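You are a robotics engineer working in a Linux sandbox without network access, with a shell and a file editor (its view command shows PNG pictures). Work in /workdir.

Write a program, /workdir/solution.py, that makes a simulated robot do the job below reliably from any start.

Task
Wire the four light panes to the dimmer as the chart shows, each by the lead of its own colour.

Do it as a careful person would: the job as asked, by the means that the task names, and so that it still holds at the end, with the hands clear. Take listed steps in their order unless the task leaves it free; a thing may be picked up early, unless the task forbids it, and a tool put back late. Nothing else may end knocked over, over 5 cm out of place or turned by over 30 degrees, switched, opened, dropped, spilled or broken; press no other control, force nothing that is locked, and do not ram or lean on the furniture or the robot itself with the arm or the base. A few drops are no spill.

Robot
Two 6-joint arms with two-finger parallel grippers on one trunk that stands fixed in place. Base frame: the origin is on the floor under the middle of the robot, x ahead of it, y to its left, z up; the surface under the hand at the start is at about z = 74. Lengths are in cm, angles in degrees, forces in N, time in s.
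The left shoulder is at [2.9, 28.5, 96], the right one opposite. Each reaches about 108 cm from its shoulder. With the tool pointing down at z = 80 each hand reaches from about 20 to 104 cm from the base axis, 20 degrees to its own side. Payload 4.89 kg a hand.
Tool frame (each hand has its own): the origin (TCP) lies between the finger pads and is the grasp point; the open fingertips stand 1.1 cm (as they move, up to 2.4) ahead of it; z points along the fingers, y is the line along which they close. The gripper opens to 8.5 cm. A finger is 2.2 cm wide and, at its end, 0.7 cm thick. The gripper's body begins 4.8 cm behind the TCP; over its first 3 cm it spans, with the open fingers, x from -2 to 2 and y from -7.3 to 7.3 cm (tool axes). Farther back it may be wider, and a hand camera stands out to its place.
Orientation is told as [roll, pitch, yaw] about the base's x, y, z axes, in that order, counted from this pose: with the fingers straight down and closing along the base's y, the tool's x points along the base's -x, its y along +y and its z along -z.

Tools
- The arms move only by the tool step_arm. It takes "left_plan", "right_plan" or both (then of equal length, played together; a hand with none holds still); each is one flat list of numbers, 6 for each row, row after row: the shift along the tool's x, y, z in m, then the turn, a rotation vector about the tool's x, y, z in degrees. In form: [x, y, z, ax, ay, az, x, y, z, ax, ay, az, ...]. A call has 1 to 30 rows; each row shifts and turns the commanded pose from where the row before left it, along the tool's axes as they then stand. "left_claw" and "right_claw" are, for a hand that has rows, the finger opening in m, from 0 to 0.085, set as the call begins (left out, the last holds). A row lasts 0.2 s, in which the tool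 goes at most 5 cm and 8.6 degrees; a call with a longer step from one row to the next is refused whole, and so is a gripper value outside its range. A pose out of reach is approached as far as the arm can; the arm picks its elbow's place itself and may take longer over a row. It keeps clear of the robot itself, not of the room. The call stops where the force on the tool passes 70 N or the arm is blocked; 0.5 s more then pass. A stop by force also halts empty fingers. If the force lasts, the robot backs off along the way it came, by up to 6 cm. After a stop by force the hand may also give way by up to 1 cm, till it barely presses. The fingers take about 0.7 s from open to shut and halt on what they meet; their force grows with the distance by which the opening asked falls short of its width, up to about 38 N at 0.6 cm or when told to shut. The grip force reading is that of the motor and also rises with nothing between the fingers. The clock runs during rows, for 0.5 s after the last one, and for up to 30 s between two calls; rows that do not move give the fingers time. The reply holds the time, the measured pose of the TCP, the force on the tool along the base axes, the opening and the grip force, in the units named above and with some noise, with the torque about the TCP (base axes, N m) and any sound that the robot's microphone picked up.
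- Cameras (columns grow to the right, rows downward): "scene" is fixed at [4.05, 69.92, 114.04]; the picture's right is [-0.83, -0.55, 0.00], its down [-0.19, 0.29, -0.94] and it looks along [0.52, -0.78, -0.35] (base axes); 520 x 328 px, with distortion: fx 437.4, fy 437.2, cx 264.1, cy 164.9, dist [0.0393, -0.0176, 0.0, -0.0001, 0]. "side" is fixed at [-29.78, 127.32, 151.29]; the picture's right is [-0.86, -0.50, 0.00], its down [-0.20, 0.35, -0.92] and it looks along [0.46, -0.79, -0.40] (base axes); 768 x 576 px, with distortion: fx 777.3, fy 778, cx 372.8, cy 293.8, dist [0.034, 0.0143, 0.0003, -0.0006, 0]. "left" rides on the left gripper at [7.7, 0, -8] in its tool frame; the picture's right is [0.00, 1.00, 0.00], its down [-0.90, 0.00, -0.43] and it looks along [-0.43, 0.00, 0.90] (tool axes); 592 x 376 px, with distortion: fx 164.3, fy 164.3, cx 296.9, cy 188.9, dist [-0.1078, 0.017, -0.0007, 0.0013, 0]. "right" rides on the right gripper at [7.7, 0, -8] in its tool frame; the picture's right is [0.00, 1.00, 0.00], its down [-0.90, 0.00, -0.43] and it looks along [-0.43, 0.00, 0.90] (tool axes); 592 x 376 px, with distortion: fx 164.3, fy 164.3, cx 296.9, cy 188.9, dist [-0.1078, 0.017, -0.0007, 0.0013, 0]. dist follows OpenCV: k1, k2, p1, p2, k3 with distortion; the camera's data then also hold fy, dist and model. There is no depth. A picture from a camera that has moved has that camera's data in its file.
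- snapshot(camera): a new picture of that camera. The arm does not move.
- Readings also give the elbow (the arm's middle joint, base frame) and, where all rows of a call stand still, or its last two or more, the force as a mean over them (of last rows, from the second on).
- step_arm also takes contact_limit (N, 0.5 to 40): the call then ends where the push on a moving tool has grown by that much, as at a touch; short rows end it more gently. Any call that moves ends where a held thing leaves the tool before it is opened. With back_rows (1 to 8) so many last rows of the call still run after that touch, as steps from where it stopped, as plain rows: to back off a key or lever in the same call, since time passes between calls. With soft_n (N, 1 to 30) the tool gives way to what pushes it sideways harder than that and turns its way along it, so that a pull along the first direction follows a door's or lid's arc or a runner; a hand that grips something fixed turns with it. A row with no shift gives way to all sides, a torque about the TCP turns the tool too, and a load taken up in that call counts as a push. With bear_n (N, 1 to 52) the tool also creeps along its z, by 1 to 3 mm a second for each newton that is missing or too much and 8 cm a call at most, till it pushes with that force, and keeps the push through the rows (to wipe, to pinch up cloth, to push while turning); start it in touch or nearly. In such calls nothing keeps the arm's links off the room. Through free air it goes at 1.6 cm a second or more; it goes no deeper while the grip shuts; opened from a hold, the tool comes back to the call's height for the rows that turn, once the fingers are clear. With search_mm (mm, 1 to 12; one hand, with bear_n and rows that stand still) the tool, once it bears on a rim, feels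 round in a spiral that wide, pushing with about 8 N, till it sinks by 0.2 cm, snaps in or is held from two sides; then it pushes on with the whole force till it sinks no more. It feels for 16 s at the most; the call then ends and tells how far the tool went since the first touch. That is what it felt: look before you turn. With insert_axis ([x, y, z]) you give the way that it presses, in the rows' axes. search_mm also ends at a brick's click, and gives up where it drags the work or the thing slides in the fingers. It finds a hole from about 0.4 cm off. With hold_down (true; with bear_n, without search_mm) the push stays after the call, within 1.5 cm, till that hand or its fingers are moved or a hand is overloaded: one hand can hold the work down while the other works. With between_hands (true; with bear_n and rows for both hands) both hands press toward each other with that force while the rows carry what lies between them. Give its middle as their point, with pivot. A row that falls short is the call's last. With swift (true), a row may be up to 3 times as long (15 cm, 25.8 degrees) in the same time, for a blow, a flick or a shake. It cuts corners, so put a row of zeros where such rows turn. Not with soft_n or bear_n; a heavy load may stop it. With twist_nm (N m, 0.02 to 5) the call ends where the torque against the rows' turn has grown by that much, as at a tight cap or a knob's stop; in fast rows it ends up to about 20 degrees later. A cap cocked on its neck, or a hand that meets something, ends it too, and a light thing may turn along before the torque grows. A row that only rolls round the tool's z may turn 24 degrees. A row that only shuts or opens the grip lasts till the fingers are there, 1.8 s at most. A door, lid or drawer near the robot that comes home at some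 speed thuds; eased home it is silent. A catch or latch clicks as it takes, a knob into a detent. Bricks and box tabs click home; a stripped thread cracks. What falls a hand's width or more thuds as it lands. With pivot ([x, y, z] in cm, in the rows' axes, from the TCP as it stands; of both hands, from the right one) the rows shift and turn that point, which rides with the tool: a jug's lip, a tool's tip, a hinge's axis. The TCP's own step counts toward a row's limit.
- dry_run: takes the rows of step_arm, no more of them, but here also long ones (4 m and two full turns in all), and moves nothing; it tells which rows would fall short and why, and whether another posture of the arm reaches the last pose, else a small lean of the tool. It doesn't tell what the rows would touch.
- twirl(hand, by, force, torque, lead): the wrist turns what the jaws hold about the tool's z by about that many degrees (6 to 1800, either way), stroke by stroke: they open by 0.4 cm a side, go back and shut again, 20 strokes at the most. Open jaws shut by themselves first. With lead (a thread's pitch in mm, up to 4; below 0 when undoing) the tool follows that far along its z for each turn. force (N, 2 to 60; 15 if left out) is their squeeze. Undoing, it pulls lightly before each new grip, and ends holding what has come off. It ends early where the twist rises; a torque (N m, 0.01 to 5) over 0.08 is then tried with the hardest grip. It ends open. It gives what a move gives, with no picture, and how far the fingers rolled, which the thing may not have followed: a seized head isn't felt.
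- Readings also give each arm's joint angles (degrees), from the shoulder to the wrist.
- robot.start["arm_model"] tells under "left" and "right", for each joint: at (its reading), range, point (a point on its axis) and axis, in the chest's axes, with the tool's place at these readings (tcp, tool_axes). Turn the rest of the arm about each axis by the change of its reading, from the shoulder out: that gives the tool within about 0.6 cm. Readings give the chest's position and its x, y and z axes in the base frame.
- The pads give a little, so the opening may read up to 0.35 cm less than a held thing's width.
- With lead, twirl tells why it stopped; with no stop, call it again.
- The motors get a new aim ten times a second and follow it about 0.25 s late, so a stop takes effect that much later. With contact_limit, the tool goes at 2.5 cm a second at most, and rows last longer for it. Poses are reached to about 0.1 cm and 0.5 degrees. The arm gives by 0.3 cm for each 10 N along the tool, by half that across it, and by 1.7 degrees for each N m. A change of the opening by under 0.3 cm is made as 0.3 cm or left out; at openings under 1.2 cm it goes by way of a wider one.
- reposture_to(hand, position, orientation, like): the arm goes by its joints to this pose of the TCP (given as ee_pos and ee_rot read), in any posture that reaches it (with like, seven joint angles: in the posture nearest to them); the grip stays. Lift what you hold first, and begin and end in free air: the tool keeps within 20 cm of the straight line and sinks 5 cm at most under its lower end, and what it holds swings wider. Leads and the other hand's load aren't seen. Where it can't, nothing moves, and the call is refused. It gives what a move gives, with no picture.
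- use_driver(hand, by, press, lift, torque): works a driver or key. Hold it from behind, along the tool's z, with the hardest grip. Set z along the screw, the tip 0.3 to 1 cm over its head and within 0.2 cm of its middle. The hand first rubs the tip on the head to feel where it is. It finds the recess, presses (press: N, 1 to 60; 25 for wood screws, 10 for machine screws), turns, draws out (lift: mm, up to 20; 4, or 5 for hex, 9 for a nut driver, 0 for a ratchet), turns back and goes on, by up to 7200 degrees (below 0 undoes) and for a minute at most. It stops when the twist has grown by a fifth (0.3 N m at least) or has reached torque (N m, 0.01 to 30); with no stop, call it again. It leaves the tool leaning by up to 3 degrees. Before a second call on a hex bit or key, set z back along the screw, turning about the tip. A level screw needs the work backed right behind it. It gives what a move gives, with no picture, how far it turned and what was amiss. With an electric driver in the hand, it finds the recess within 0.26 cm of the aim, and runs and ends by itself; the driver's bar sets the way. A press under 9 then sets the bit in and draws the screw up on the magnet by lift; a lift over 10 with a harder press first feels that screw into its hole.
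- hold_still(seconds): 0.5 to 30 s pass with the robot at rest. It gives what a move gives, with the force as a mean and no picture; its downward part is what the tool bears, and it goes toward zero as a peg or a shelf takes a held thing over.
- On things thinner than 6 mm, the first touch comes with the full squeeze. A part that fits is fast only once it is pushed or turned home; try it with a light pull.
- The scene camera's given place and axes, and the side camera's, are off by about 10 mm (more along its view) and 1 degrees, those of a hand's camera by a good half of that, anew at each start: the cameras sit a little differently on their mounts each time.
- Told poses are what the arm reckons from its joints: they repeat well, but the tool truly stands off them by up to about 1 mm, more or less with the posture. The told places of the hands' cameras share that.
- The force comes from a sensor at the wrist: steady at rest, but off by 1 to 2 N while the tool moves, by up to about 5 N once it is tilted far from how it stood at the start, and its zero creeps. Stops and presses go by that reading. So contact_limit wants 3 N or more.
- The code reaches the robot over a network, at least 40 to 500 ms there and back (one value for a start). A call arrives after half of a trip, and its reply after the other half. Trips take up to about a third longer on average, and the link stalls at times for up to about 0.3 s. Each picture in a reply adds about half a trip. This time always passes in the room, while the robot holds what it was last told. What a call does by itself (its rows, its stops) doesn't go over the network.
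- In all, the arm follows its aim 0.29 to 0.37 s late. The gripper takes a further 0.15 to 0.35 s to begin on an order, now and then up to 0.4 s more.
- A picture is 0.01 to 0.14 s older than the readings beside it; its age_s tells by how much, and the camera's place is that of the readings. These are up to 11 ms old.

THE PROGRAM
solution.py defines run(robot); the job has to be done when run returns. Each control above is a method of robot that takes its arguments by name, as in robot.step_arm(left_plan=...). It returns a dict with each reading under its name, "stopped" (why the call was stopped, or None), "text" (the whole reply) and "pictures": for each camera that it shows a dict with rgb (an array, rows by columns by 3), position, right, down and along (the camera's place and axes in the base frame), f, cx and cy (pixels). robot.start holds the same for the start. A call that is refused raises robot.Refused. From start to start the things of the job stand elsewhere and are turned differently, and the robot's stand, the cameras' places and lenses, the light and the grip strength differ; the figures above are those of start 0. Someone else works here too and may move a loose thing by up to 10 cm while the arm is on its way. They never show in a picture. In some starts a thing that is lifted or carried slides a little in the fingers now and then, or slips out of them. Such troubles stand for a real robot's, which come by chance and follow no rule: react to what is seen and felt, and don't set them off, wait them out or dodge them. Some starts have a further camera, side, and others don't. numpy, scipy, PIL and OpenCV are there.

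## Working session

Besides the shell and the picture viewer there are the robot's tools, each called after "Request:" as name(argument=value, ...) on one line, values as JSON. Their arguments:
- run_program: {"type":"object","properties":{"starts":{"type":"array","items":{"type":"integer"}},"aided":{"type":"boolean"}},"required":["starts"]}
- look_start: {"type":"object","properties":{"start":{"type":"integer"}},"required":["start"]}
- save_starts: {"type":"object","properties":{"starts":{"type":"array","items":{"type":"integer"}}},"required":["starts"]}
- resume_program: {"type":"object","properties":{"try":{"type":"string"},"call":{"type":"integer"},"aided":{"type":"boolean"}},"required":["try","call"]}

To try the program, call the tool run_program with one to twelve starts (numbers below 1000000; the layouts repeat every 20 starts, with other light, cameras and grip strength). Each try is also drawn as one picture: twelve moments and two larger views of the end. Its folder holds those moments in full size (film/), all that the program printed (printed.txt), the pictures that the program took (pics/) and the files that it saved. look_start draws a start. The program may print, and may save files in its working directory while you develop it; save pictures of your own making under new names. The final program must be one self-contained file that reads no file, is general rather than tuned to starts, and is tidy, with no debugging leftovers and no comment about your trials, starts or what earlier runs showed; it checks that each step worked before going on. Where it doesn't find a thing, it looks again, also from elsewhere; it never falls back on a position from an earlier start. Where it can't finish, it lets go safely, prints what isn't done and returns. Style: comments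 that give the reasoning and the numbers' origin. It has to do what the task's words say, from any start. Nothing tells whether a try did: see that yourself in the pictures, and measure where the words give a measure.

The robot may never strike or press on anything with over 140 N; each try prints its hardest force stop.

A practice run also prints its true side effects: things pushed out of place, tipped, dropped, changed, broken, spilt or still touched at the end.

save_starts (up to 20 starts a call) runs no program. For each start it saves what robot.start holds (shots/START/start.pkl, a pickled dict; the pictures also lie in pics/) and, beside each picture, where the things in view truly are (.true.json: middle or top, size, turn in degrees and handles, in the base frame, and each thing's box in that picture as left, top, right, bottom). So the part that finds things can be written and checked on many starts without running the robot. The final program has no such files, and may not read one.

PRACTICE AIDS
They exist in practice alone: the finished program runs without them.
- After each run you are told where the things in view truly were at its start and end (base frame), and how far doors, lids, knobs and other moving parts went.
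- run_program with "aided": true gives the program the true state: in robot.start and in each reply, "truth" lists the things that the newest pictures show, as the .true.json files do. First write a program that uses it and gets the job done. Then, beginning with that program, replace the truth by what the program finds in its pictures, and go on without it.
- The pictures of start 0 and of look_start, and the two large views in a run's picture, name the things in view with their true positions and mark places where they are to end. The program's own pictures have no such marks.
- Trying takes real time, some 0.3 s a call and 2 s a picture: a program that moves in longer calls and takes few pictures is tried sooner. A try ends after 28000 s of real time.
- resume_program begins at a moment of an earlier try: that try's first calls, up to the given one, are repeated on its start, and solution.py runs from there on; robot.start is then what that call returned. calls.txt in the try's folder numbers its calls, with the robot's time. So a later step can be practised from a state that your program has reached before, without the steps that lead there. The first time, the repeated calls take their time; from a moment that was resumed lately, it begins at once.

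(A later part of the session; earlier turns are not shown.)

View /workdir/dev/m_scene0.png

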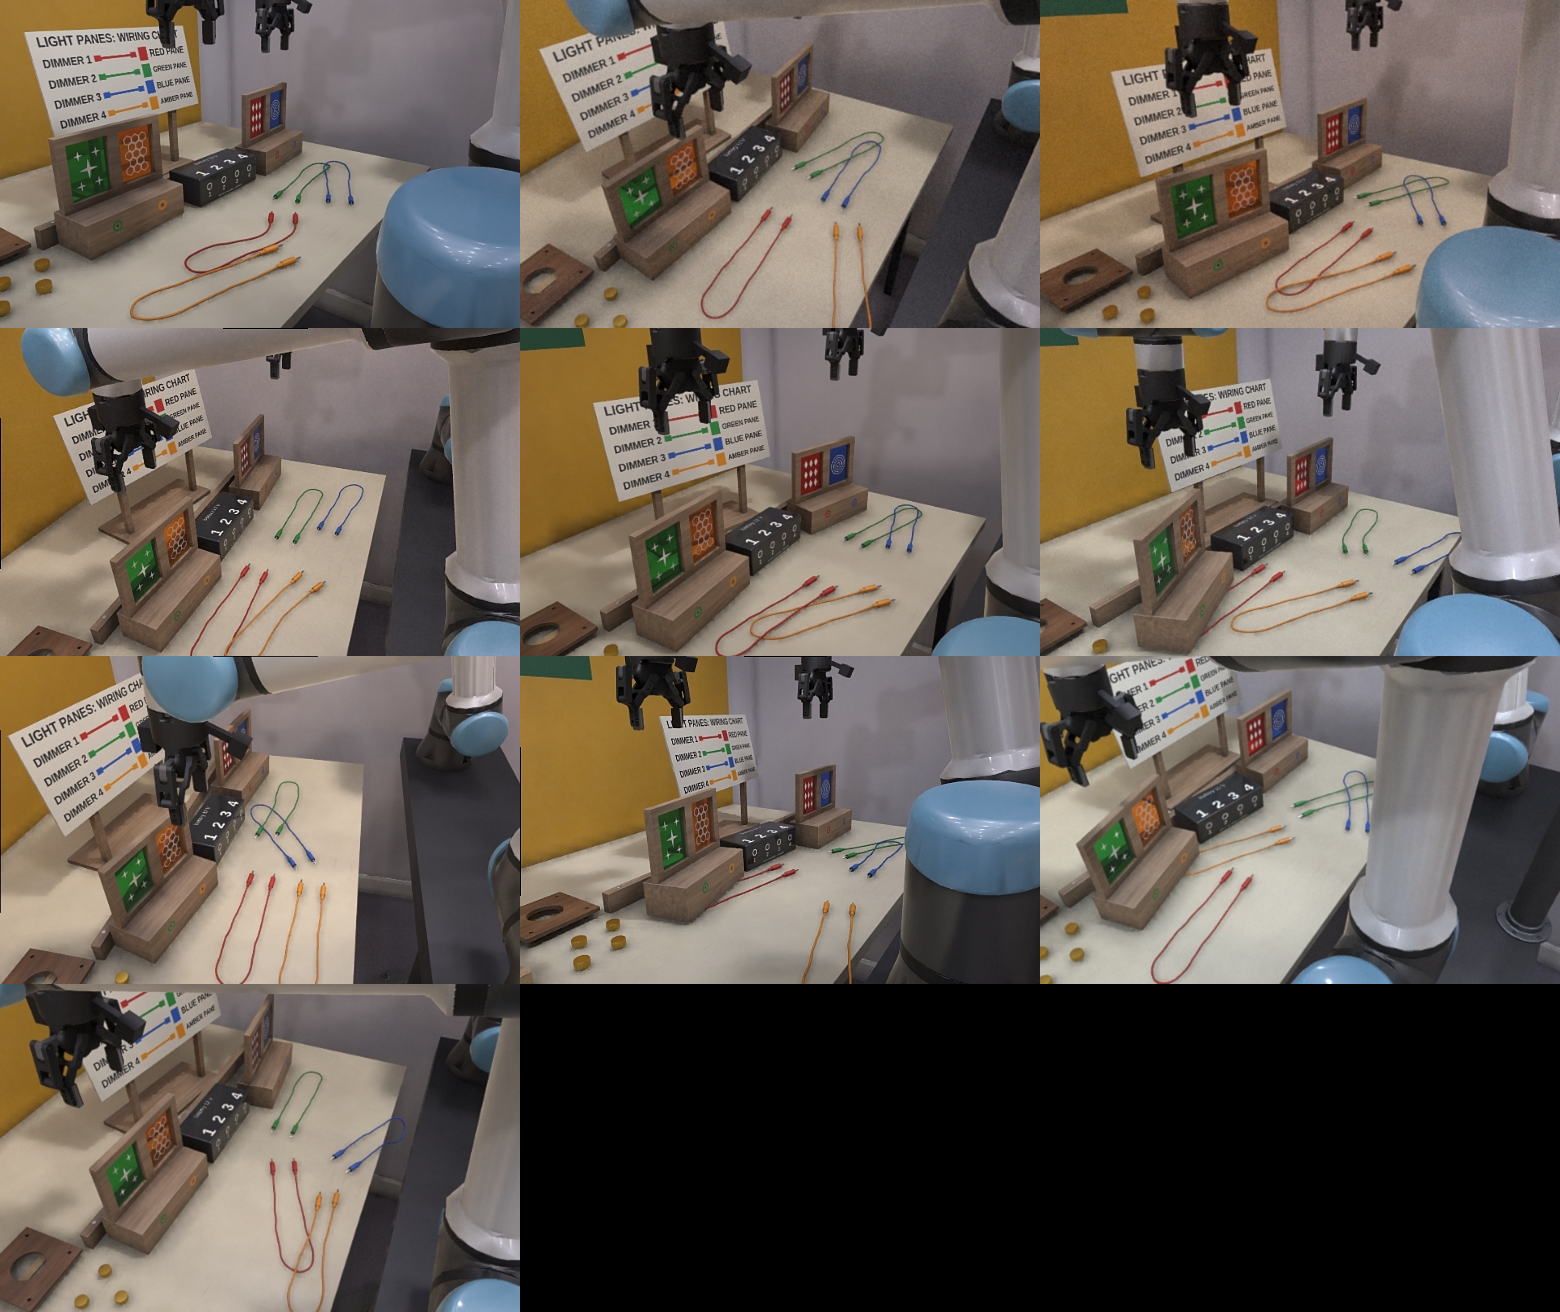

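View /workdir/dev/m_scene1.png

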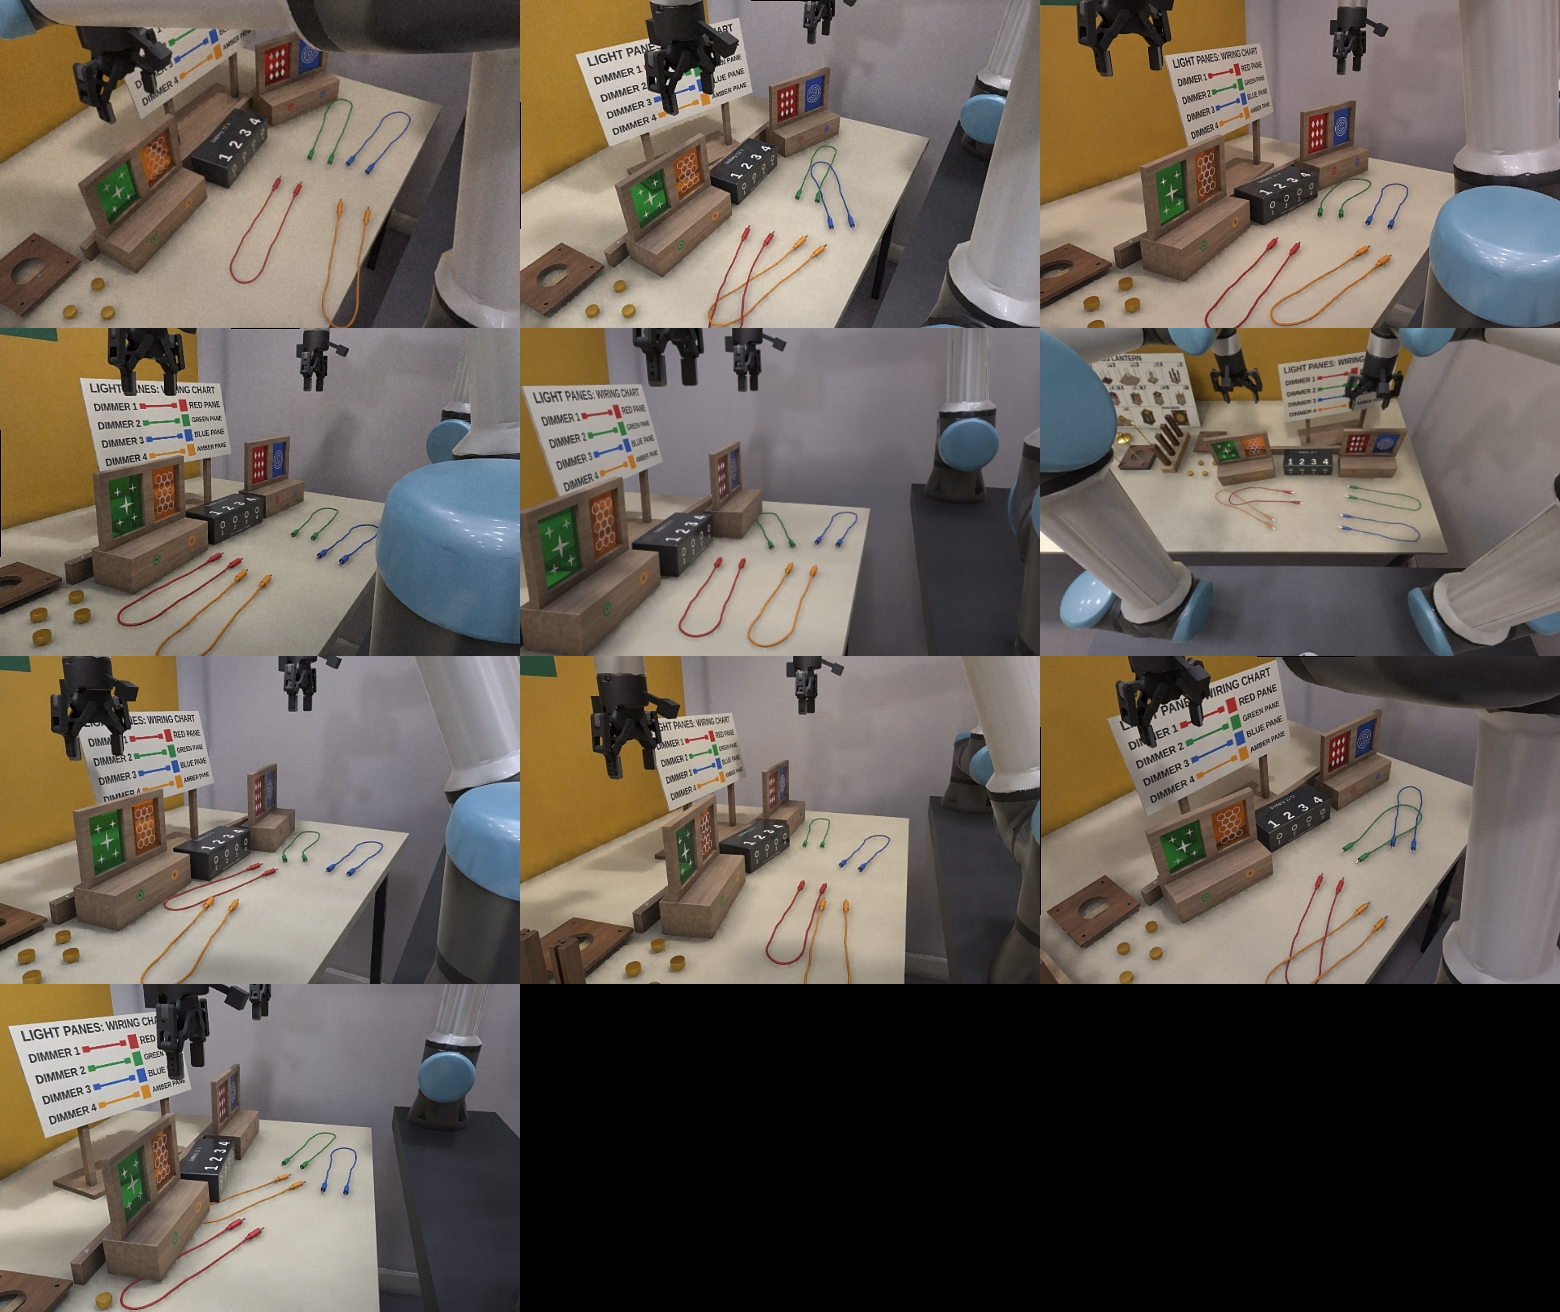

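View /workdir/dev/m_left0.png

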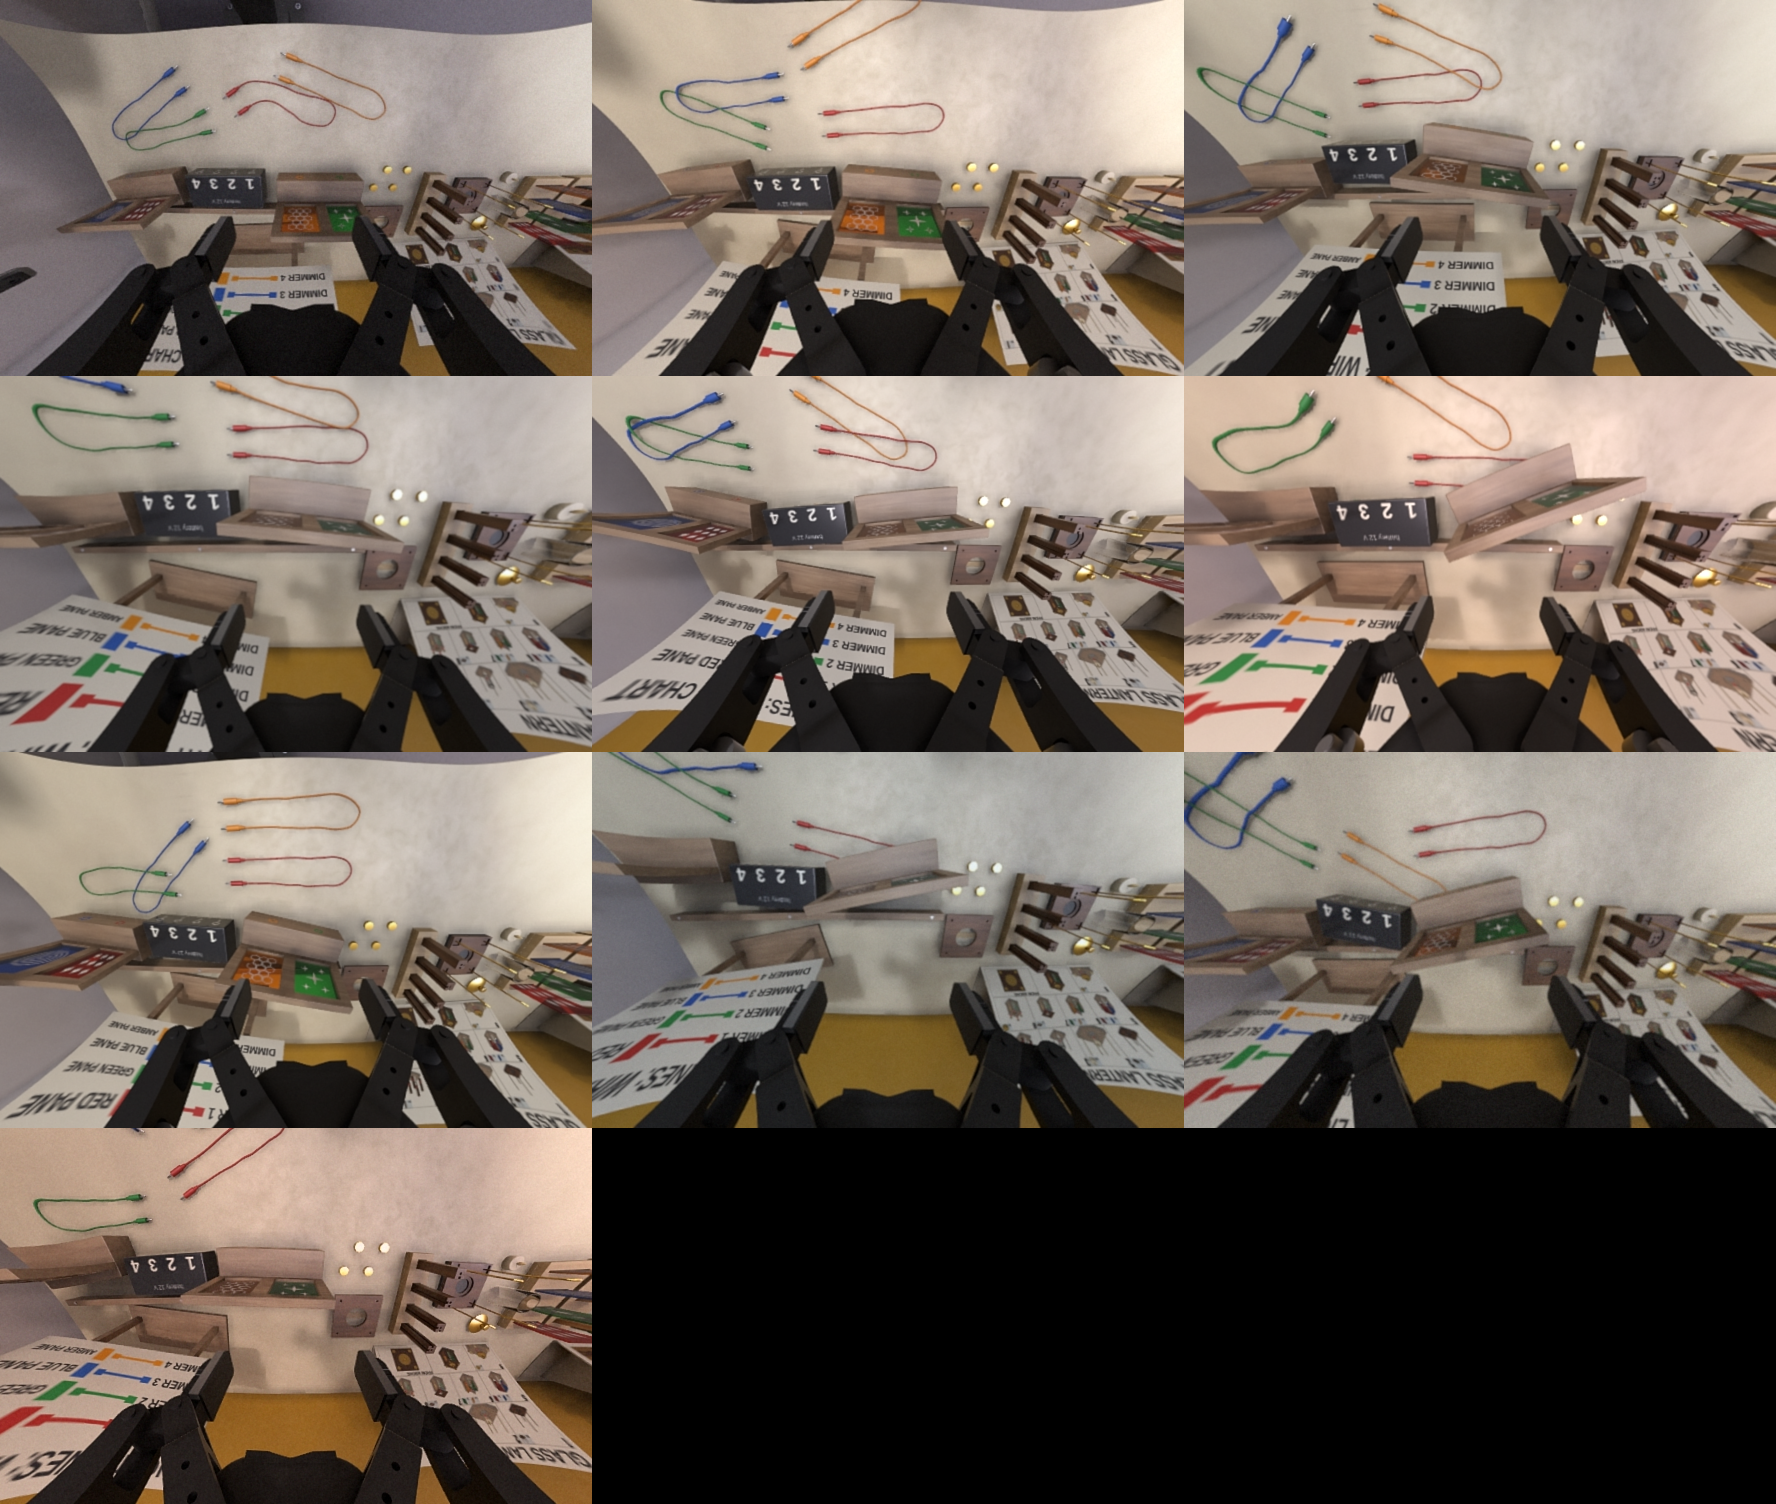

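```bash
cd /workdir; cat > dev/base.py <<'E'
import numpy as np, cv2, pickle, time
from scipy.spatial.transform import Rotation as Rot
R0=np.diag([-1.,1.,-1.])
def rpy(r,p,y): return Rot.from_euler('xyz',[r,p,y],degrees=True).as_matrix()@R0
class Bot:
    def __init__(s,robot):
        s.r=robot; s.last=robot.start; s.n=0; s.log=[]
    def pose(s,h):
        return np.array(s.last[h+'_ee_pos'],float), rpy(*s.last[h+'_ee_rot'])
    def rows(s,p0,Ra,p1,Rb,step=4.0,turn=8.0):
        rv=Rot.from_matrix(Ra.T@Rb).as_rotvec(degrees=True)
        n=max(1,int(np.ceil(max(np.linalg.norm(p1-p0)/step,np.linalg.norm(rv)/turn))))
        out=[];R=Ra
        for i in range(n):
            out.append(list(R.T@(p1-p0)/n/100)+list(rv/n))
            R=R@Rot.from_rotvec(rv/n,degrees=True).as_matrix()
        return out
    def go(s,h,p,R,claw=None,step=4.0,pad=0,**kw):
        p0,Ra=s.pose(h)
        rows=s.rows(p0,Ra,np.array(p,float),R,step)+[[0]*6]*pad
        a={h+'_plan':[float(v) for r in rows for v in r]}
        if claw is not None: a[h+'_claw']=claw/100
        t=time.time()
        s.last=s.r.step_arm(**a,**kw)
        print('go',h,np.round(p,2),kw,'->',s.last[h+'_ee_pos'],s.last[h+'_ee_rot'],'F',s.last[h+'_contact_force'],'gap',s.last[h+'_finger_gap'],s.last[h+'_gripper_force'],'stop',s.last['stopped'],'t',s.last['t'],list(s.last.get('pictures',{})),round(time.time()-t,1))
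        return s.last
    def snap(s,cam,name):
        r=s.r.snapshot(camera=cam)
        pickle.dump(r,open(f'{name}.pkl','wb'))
        cv2.imwrite(f'{name}.png',r['pictures'][cam]['rgb'][...,::-1])
        return r
E
cat dev/base.py > solution.py; cat >> solution.py <<'E'
def run(robot):
    b=Bot(robot)
    print([m for m in dir(robot) if not m.startswith('__')])
    print(robot.start.get('truth'))
    r=b.go('right',[50,-30,104],rpy(0,0,0))
    print(r['text']); print(r.keys())
    b.go('left',[45,5,98],rpy(0,0,0))
    r=b.snap('left','a0'); print(r['text']); print(r.keys())
    b.go('left',[40,10,88],rpy(0,0,0))
    b.snap('left','a1')
    b.go('left',[43,3.5,80],rpy(0,0,-50))
    b.snap('left','a2')
    b.go('left',[50,0,84],rpy(0,-30,0))
    b.snap('left','a3')
    b.go('left',[55,0,80],rpy(0,-30,0))
    b.snap('left','a4')
    b.go('left',[56,0,80],rpy(0,0,0),claw=1.2,pad=5)
    b.snap('left','a5')
    b.snap('scene','a5s')
    b.go('left',[50,23,84],rpy(0,-30,0),claw=8.5)
    b.snap('left','a6')
    b.go('left',[56,19,80],rpy(0,-30,0))
    b.snap('left','a7')
    b.go('left',[50,19,100],rpy(0,-60,0))
    b.snap('left','a8')
    b.snap('side','a8s')
E
```

```text
(no output)
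```

Request:
run_program(starts=[0], aided=true)

```text
start 0: the program ran to its end; ended at 20 s after 21 calls; force stops 0; side effects: none; picture: runs/002_start0/film.png
truly, at the start (base frame, cm): green lead middle [50.3, -19.3, 74.3]; green plug middle [45.2, -5.6, 74.5], turned -157.0 degrees; green plug middle [50.0, -4.9, 74.5], turned -173.0 degrees; amber lead middle [41.4, 29.2, 74.2]; amber plug middle [34.2, 16.6, 74.5], turned -8.0 degrees; amber plug middle [38.7, 14.9, 74.5], turned -16.0 degrees; red lead middle [43.6, 16.9, 74.2]; red plug middle [41.2, 2.5, 74.5], turned 38.0 degrees; red plug middle [45.4, 4.8, 74.5], turned 40.0 degrees; blue lead middle [44.3, -23.5, 74.3]; blue plug middle [35.6, -11.8, 74.5], turned 27.0 degrees; blue plug middle [40.0, -9.7, 74.5], turned 25.0 degrees; red and blue screen middle [64.3, -23.9, 83.9], turned -85.0 degrees; green and amber screen middle [65.6, 23.7, 83.9], turned -90.0 degrees; dimmer middle [64.1, -0.5, 77.3], turned -91.0 degrees; wiring chart middle [84.9, 5.3, 91.3], turned -87.0 degrees
truly, at the end (base frame, cm): green lead middle [50.3, -19.3, 74.3]; green plug middle [45.2, -5.6, 74.5], turned -157.0 degrees; green plug middle [50.0, -4.9, 74.5], turned -173.0 degrees; amber lead middle [41.4, 29.2, 74.2]; amber plug middle [34.2, 16.6, 74.5], turned -8.0 degrees; amber plug middle [38.7, 14.9, 74.5], turned -16.0 degrees; red lead middle [43.6, 16.9, 74.2]; red plug middle [41.2, 2.5, 74.5], turned 38.0 degrees; red plug middle [45.4, 4.8, 74.5], turned 40.0 degrees; blue lead middle [44.3, -23.5, 74.3]; blue plug middle [35.6, -11.8, 74.5], turned 27.0 degrees; blue plug middle [40.0, -9.7, 74.5], turned 25.0 degrees; green and amber screen middle [65.6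, 23.7, 83.9], turned -90.0 degrees; red and blue screen middle [64.3, -23.9, 83.9], turned -85.0 degrees; dimmer middle [64.1, -0.5, 77.3], turned -91.0 degrees; brass thumb nut middle [60.0, 43.0, 74.7], turned 90.0 degrees
p_z': [74.0, 108.6]}]
go right [ 50 -30 104] {} -> [49.99, -30.04, 103.98] [0.1, -0.2, 0.0] F [-0.2, 0.1, -0.3] gap 8.53 0.1 stop None t 1.7 [] 0.5
t: 1.7
left_ee_pos: [53.27, 17.4, 108.72]
left_ee_rot: [0.0, 0.0, -0.1]
left_contact_force: [-0.3, -0.8, -0.2]
left_moment: [0.1, -0.05, -0.01]
left_finger_gap: 8.53
left_gripper_force: 0.0
left_joint angles: [12.9, 3.7, 0.0, 94.4, 98.0, 90.0, 12.9]
left_elbow: [8.5, 40.7, 138.41]
right_ee_pos: [49.99, -30.04, 103.98]
right_ee_rot: [0.1, -0.2, 0.0]
right_contact_force: [-0.2, 0.1, -0.3]
right_moment: [-0.01, -0.01, 0.0]
right_finger_gap: 8.53
right_gripper_force: 0.1
right_joint angles: [-1.9, -5.9, 0.0, 110.9, 105.1, 89.9, -1.9]
right_elbow: [1.61, -41.2, 138.3]
right joints allow a turn about the tool's z of: [170.0, -170.0]
chest position: [0.01, 0.0, 96.01]
chest axes: [[1.0, -0.0001, -0.0002], [0.0001, 1.0, 0.0], [0.0002, 0.0, 1.0]]
dict_keys(['stopped', 'text', 't', 'left_ee_pos', 'left_ee_rot', 'left_contact_force', 'left_moment', 'left_finger_gap', 'left_gripper_force', 'left_joint angles', 'left_elbow', 'right_ee_pos', 'right_ee_rot', 'right_contact_force', 'right_moment', 'right_finger_gap', 'right_gripper_force', 'right_joint angles', 'right_elbow', "right joints allow a turn about the tool's z of", 'chest position', 'chest axes', 'truth', 'pictures'])
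go left [45  5 98] {} -> [44.93, 4.95, 97.98] [0.2, 0.0, -0.1] F [0.3, -0.4, -0.3] gap 8.53 0.0 stop None t 3.3 [] 0.5
taken
dict_keys(['stopped', 'text', 'taken', 'truth', 'pictures'])
go left [40 10 88] {} -> [40.07, 9.97, 88.04] [0.0, 0.0, -0.1] F [-0.2, -0.6, 0.3] gap 8.53 0.1 stop None t 4.9 [] 0.5
go left [43.   3.5 80. ] {} -> [43.0, 3.5, 79.95] [-0.2, -0.3, -50.0] F [0.2, -0.3, -0.5] gap 8.53 0.1 stop None t 7.1 [] 0.8
go left [50  0 84] {} -> [50.02, 0.02, 84.06] [-0.1, -29.9, 0.1] F [-2.0, -0.9, -1.0] gap 8.53 0.0 stop None t 9.6 [] 0.7
go left [55  0 80] {} -> [55.0, 0.04, 79.88] [0.1, -29.9, 0.0] F [-2.5, -1.6, -0.7] gap 8.53 0.0 stop None t 10.7 [] 0.4
go left [56  0 80] {} -> [55.93, 0.01, 80.08] [0.2, -0.1, 0.0] F [-0.1, -0.7, -0.4] gap 1.24 0.0 stop None t 13.4 [] 0.7
go left [50 23 84] {} -> [49.96, 22.98, 83.98] [-0.2, -30.1, 0.3] F [-2.1, -1.2, -0.9] gap 8.53 0.0 stop None t 15.9 [] 0.7
go left [56 19 80] {} -> [56.1, 19.02, 79.97] [-0.1, -29.8, -0.1] F [-2.1, -0.4, -1.0] gap 8.53 0.0 stop None t 17.4 [] 0.4
go left [ 50  19 100] {} -> [49.91, 18.88, 99.97] [0.5, -59.7, -0.5] F [-4.5, -1.6, -0.8] gap 8.53 0.1 stop None t 19.4 [] 0.6
```

```bash
cd /workdir; ls -R runs/002_start0 | head -60; ls; cat runs/002_start0/calls.txt | cut -c1-200; head -c 1500 runs/002_start0/printed.txt
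```

```text
runs/002_start0:
a0.pkl
a0.png
a1.pkl
a1.png
a2.pkl
a2.png
a3.pkl
a3.png
a4.pkl
a4.png
a5.pkl
a5.png
a5s.pkl
a5s.png
a6.pkl
a6.png
a7.pkl
a7.png
a8.pkl
a8.png
a8s.pkl
a8s.png
calls.txt
film
film.png
pics
printed.txt
solution.py

runs/002_start0/film:
00_0s.png
01_0s.png
02_5s.png
03_5s.png
04_11s.png
05_11s.png
06_14s.png
07_14s.png
08_19s.png
09_19s.png
10_20s.png
11_20s.png

runs/002_start0/pics:
000_left.json
000_left.png
000_right.json
000_right.png
000_scene.json
000_scene.png
000_side.json
000_side.png
003_left.json
003_left.png
005_left.json
005_left.png
008_left.json
008_left.png
010_left.json
dev
pics
runs
shots
solution.py
start0
1 1.7 s step_arm
2 3.3 s step_arm
3 3.4 s snapshot
4 4.9 s step_arm
5 5.0 s snapshot
6 7.1 s step_arm
7 7.2 s snapshot
8 9.6 s step_arm
9 9.6 s snapshot
10 10.7 s step_arm
11 10.8 s snapshot
12 13.4 s step_arm
13 13.5 s snapshot
14 13.6 s snapshot
15 15.9 s step_arm
16 15.9 s snapshot
17 17.4 s step_arm
18 17.5 s snapshot
19 19.4 s step_arm
20 19.5 s snapshot
21 19.6 s snapshot
['Refused', '_answer', '_n', 'start']
[{'name': 'green lead', 'centre': [50.3, -19.3, 74.3], 'corners': [[46.1, -7.7, 74.5], [49.5, -29.7, 74.3], [53.1, -29.4, 74.2], [50.3, -7.1, 74.5]], 'top_z': 74.6}, {'name': 'green plug', 'centre': [45.2, -5.6, 74.5], 'size': [1.1, 1.1, 5.0], 'yaw': -157.0, 'tilt': 90, 'foot_top_z': [73.9, 75.2]}, {'name': 'green plug', 'centre': [50.0, -4.9, 74.5], 'size': [1.1, 1.1, 5.0], 'yaw': -173.0, 'tilt': 90, 'foot_top_z': [74.0, 75.1]}, {'name': 'amber lead', 'centre': [41.4, 29.2, 74.2], 'corners': [[35.0, 18.8, 74.5], [39.5, 17.1, 74.5], [46.9, 37.6, 74.2], [43.6, 39.3, 74.2]], 'top_z': 74.5}, {'name': 'amber plug', 'centre': [34.2, 16.6, 74.5], 'size': [1.1, 1.1, 5.0], 'yaw': -8.0, 'tilt': 90, 'foot_top_z': [74.0, 75.1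]}, {'name': 'amber plug', 'centre': [38.7, 14.9, 74.5], 'size': [1.1, 1.1, 5.0], 'yaw': -16.0, 'tilt': 90, 'foot_top_z': [74.0, 75.1]}, {'name': 'red lead', 'centre': [43.6, 16.9, 74.2], 'corners': [[39.8, 4.8, 74.5], [44.2, 6.8, 74.5], [48.6, 25.6, 74.2], [44.7, 26.9, 74.2]], 'top_z': 74.5}, {'name': 'red plug', 'centre': [41.2, 2.5, 74.5], 'size': [1.1, 1.1, 5.0], 'yaw': 38.0, 'tilt': 90, 'foot_top_z': [74.0, 75.1]}, {'name': 'red plug', 'centre': [45.4, 4.8, 74.5], 'size': [1.1, 1.1, 5.0], 'yaw': 40.0, 'tilt': 90, 'foot_top_z': [74.0, 75.1]}, {'name': 'blue lead', 'centre': [44.3, -23.5, 74.3], 'corners': [[36.6, -13.8, 74.5], [47.2, -33.2, 74.3], [50.4, -31.2, 74.6], [41.0, -11.8, 74.5]], 'top_z': 74.6}, {'name': 'blue plug
```

```bash
cd /workdir; cat > dev/tile.py <<'E'
import sys, cv2, numpy as np
# tile.py out cols scale files...
out=sys.argv[1]; cols=int(sys.argv[2]); sc=float(sys.argv[3])
ims=[cv2.imread(f) for f in sys.argv[4:]]
ims=[cv2.resize(i,None,fx=sc,fy=sc,interpolation=cv2.INTER_CUBIC if sc>1 else cv2.INTER_AREA) for i in ims]
h=max(i.shape[0] for i in ims); w=max(i.shape[1] for i in ims)
M=np.zeros(((len(ims)+cols-1)//cols*h,cols*w,3),np.uint8)
for k,(i,f) in enumerate(zip(ims,sys.argv[4:])):
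    cv2.putText(i,f.split('/')[-1],(3,12),0,0.45,(0,255,255),1)
    M[k//cols*h:k//cols*h+i.shape[0],k%cols*w:k%cols*w+i.shape[1]]=i
cv2.imwrite(out,M)
E
cd runs/002_start0; python3 ../../dev/tile.py ../../dev/t.png 2 1.5 a0.png a1.png a2.png a3.png a4.png a5.png a6.png a7.png
```

```text
(no output)
```

View /workdir/dev/t.png

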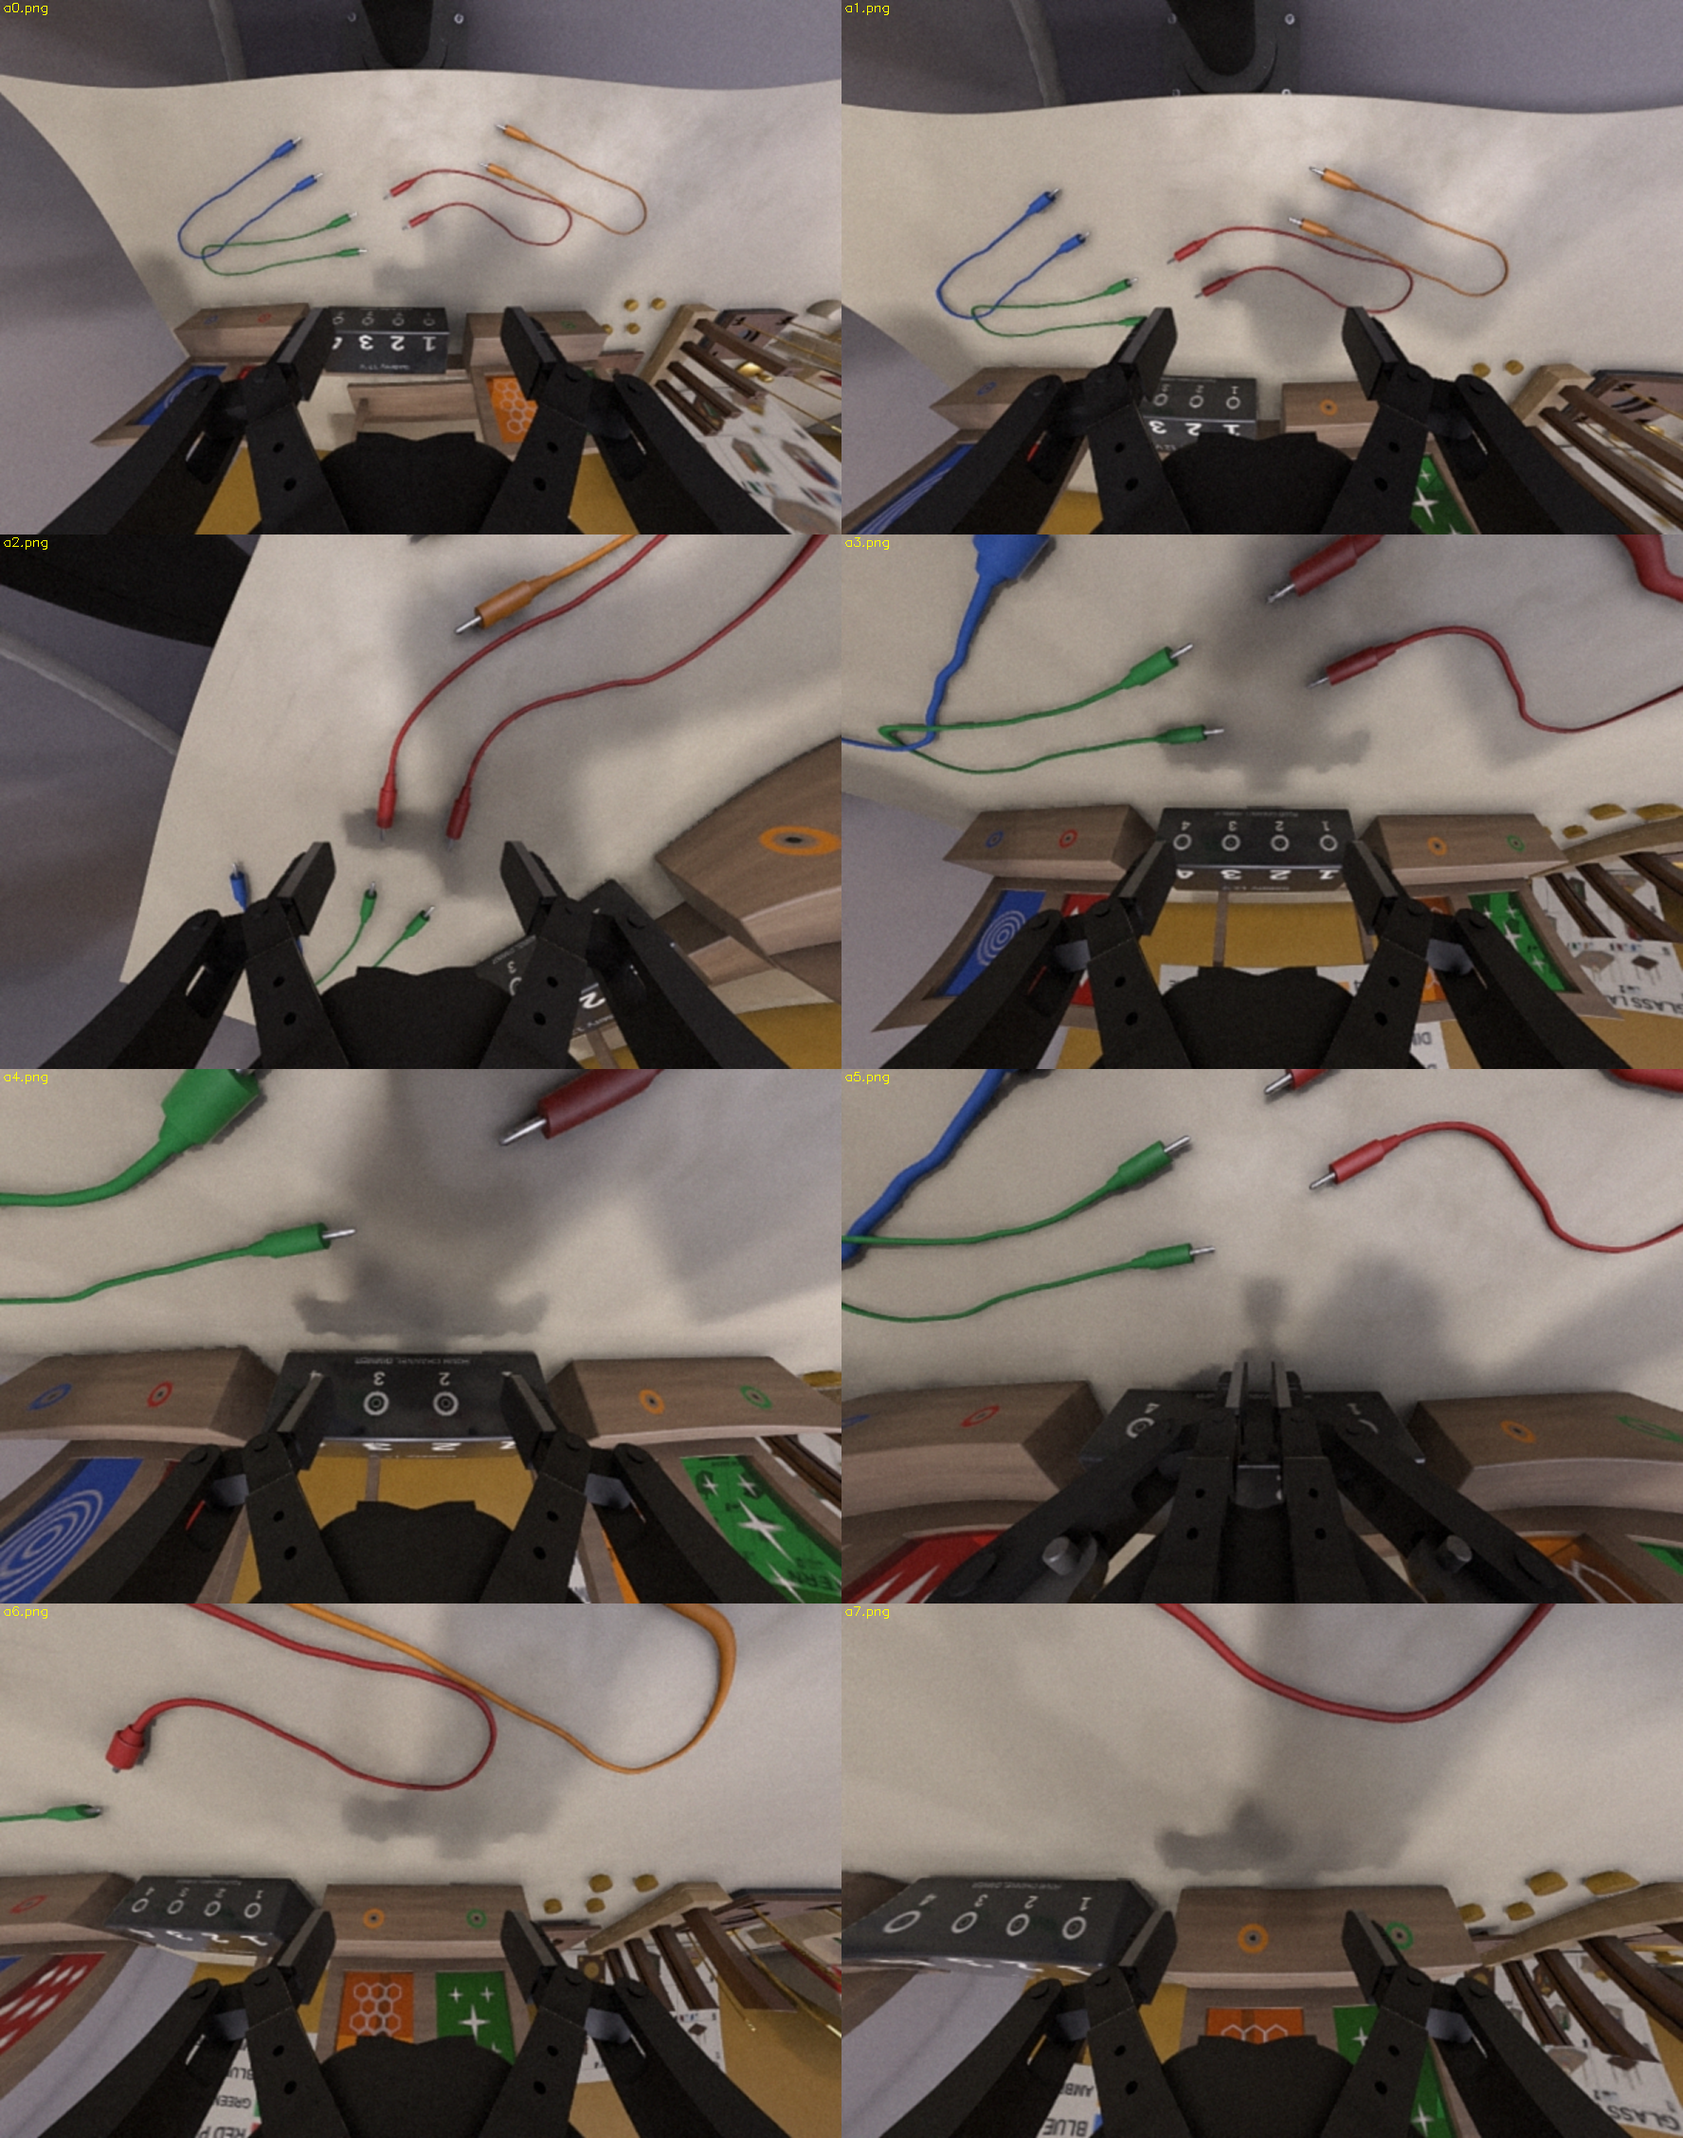

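```bash
cd /workdir; cat > dev/cam.py <<'E'
import numpy as np, cv2, pickle
def proj(pic,P,dp=None,dR=None):
    C=np.array(pic['position'],float); A=np.array([pic['right'],pic['down'],pic['along']],float)
    q=(np.asarray(P,float)-C)@A.T
    if dp is not None: q=(q-dp)@dR
    x=q[...,0]/q[...,2]; y=q[...,1]/q[...,2]
    k1,k2,p1,p2,k3=pic['dist']; r2=x*x+y*y; g=1+k1*r2+k2*r2*r2+k3*r2**3
    xd=x*g+2*p1*x*y+p2*(r2+2*x*x); yd=y*g+p1*(r2+2*y*y)+2*p2*x*y
    return np.stack([pic['f']*xd+pic['cx'],pic['fy']*yd+pic['cy']],-1)
def rect(pic,o,u,v,ur,vr,res):
    U,V=np.meshgrid(np.arange(*ur,res),np.arange(*vr,res))
    P=np.array(o)+U[...,None]*np.array(u)+V[...,None]*np.array(v)
    m=proj(pic,P).astype(np.float32)
    return cv2.remap(pic['rgb'],m[...,0],m[...,1],cv2.INTER_CUBIC)
def load(f):
    r=pickle.load(open(f,'rb')); return list(r['pictures'].values())[0]
E
cat > dev/x1.py <<'E'
import sys; sys.path.insert(0,'dev')
from cam import *
d='runs/002_start0/'
ims=[]
def face(pic,c,yaw):
    a=np.radians(yaw+90); n=np.array([np.cos(a),np.sin(a),0]); u=np.array([np.sin(a),-np.cos(a),0])
    o=np.array([c[0],c[1],74.0])-4.5*n
    im=rect(pic,o,u,[0,0,-1],(-12,12),(-8,1),0.025).copy()
    for k in range(-12,13): cv2.line(im,(int((k+12)/0.025),0),(int((k+12)/0.025),8),(0,255,255),1)
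    for k in range(0,9): cv2.line(im,(0,int(k/0.025)),(8,int(k/0.025)),(0,255,255),1)
    return im
ims=[face(load(d+'a3.pkl'),[64.1,-0.5],-91),face(load(d+'a4.pkl'),[64.1,-0.5],-91),face(load(d+'a6.pkl'),[65.6,23.7],-90),face(load(d+'a7.pkl'),[65.6,23.7],-90)]
cv2.imwrite('dev/t.png',np.vstack(ims)[...,::-1])
p=load(d+'a4.pkl'); print({k:v for k,v in p.items() if k!='rgb'})
im=rect(load(d+'a4.pkl'),[50,-4.9,74.55],[0,1,0],[1,0,0],(-5,5),(-2,2),0.01)
im2=rect(load(d+'a5.pkl'),[45.4,4.8,74.55],[0,1,0],[1,0,0],(-5,5),(-3,3),0.01)
cv2.imwrite('dev/t2.png',np.vstack([im,im2])[...,::-1])
E
python3 dev/x1.py
```

```text
{'position': array([44.44,  0.12, 83.03]), 'right': array([-2.e-04,  1.e+00,  7.e-04]), 'down': array([ 5.690e-01, -5.000e-04,  8.223e-01]), 'along': array([ 8.223e-01,  5.000e-04, -5.690e-01]), 'f': 164.3, 'cx': 296.9, 'cy': 188.9, 'fy': 164.3, 'dist': array([-0.1078,  0.017 , -0.0007,  0.0013,  0.    ]), 'model': 'radial', 'age_s': 0.117}
```

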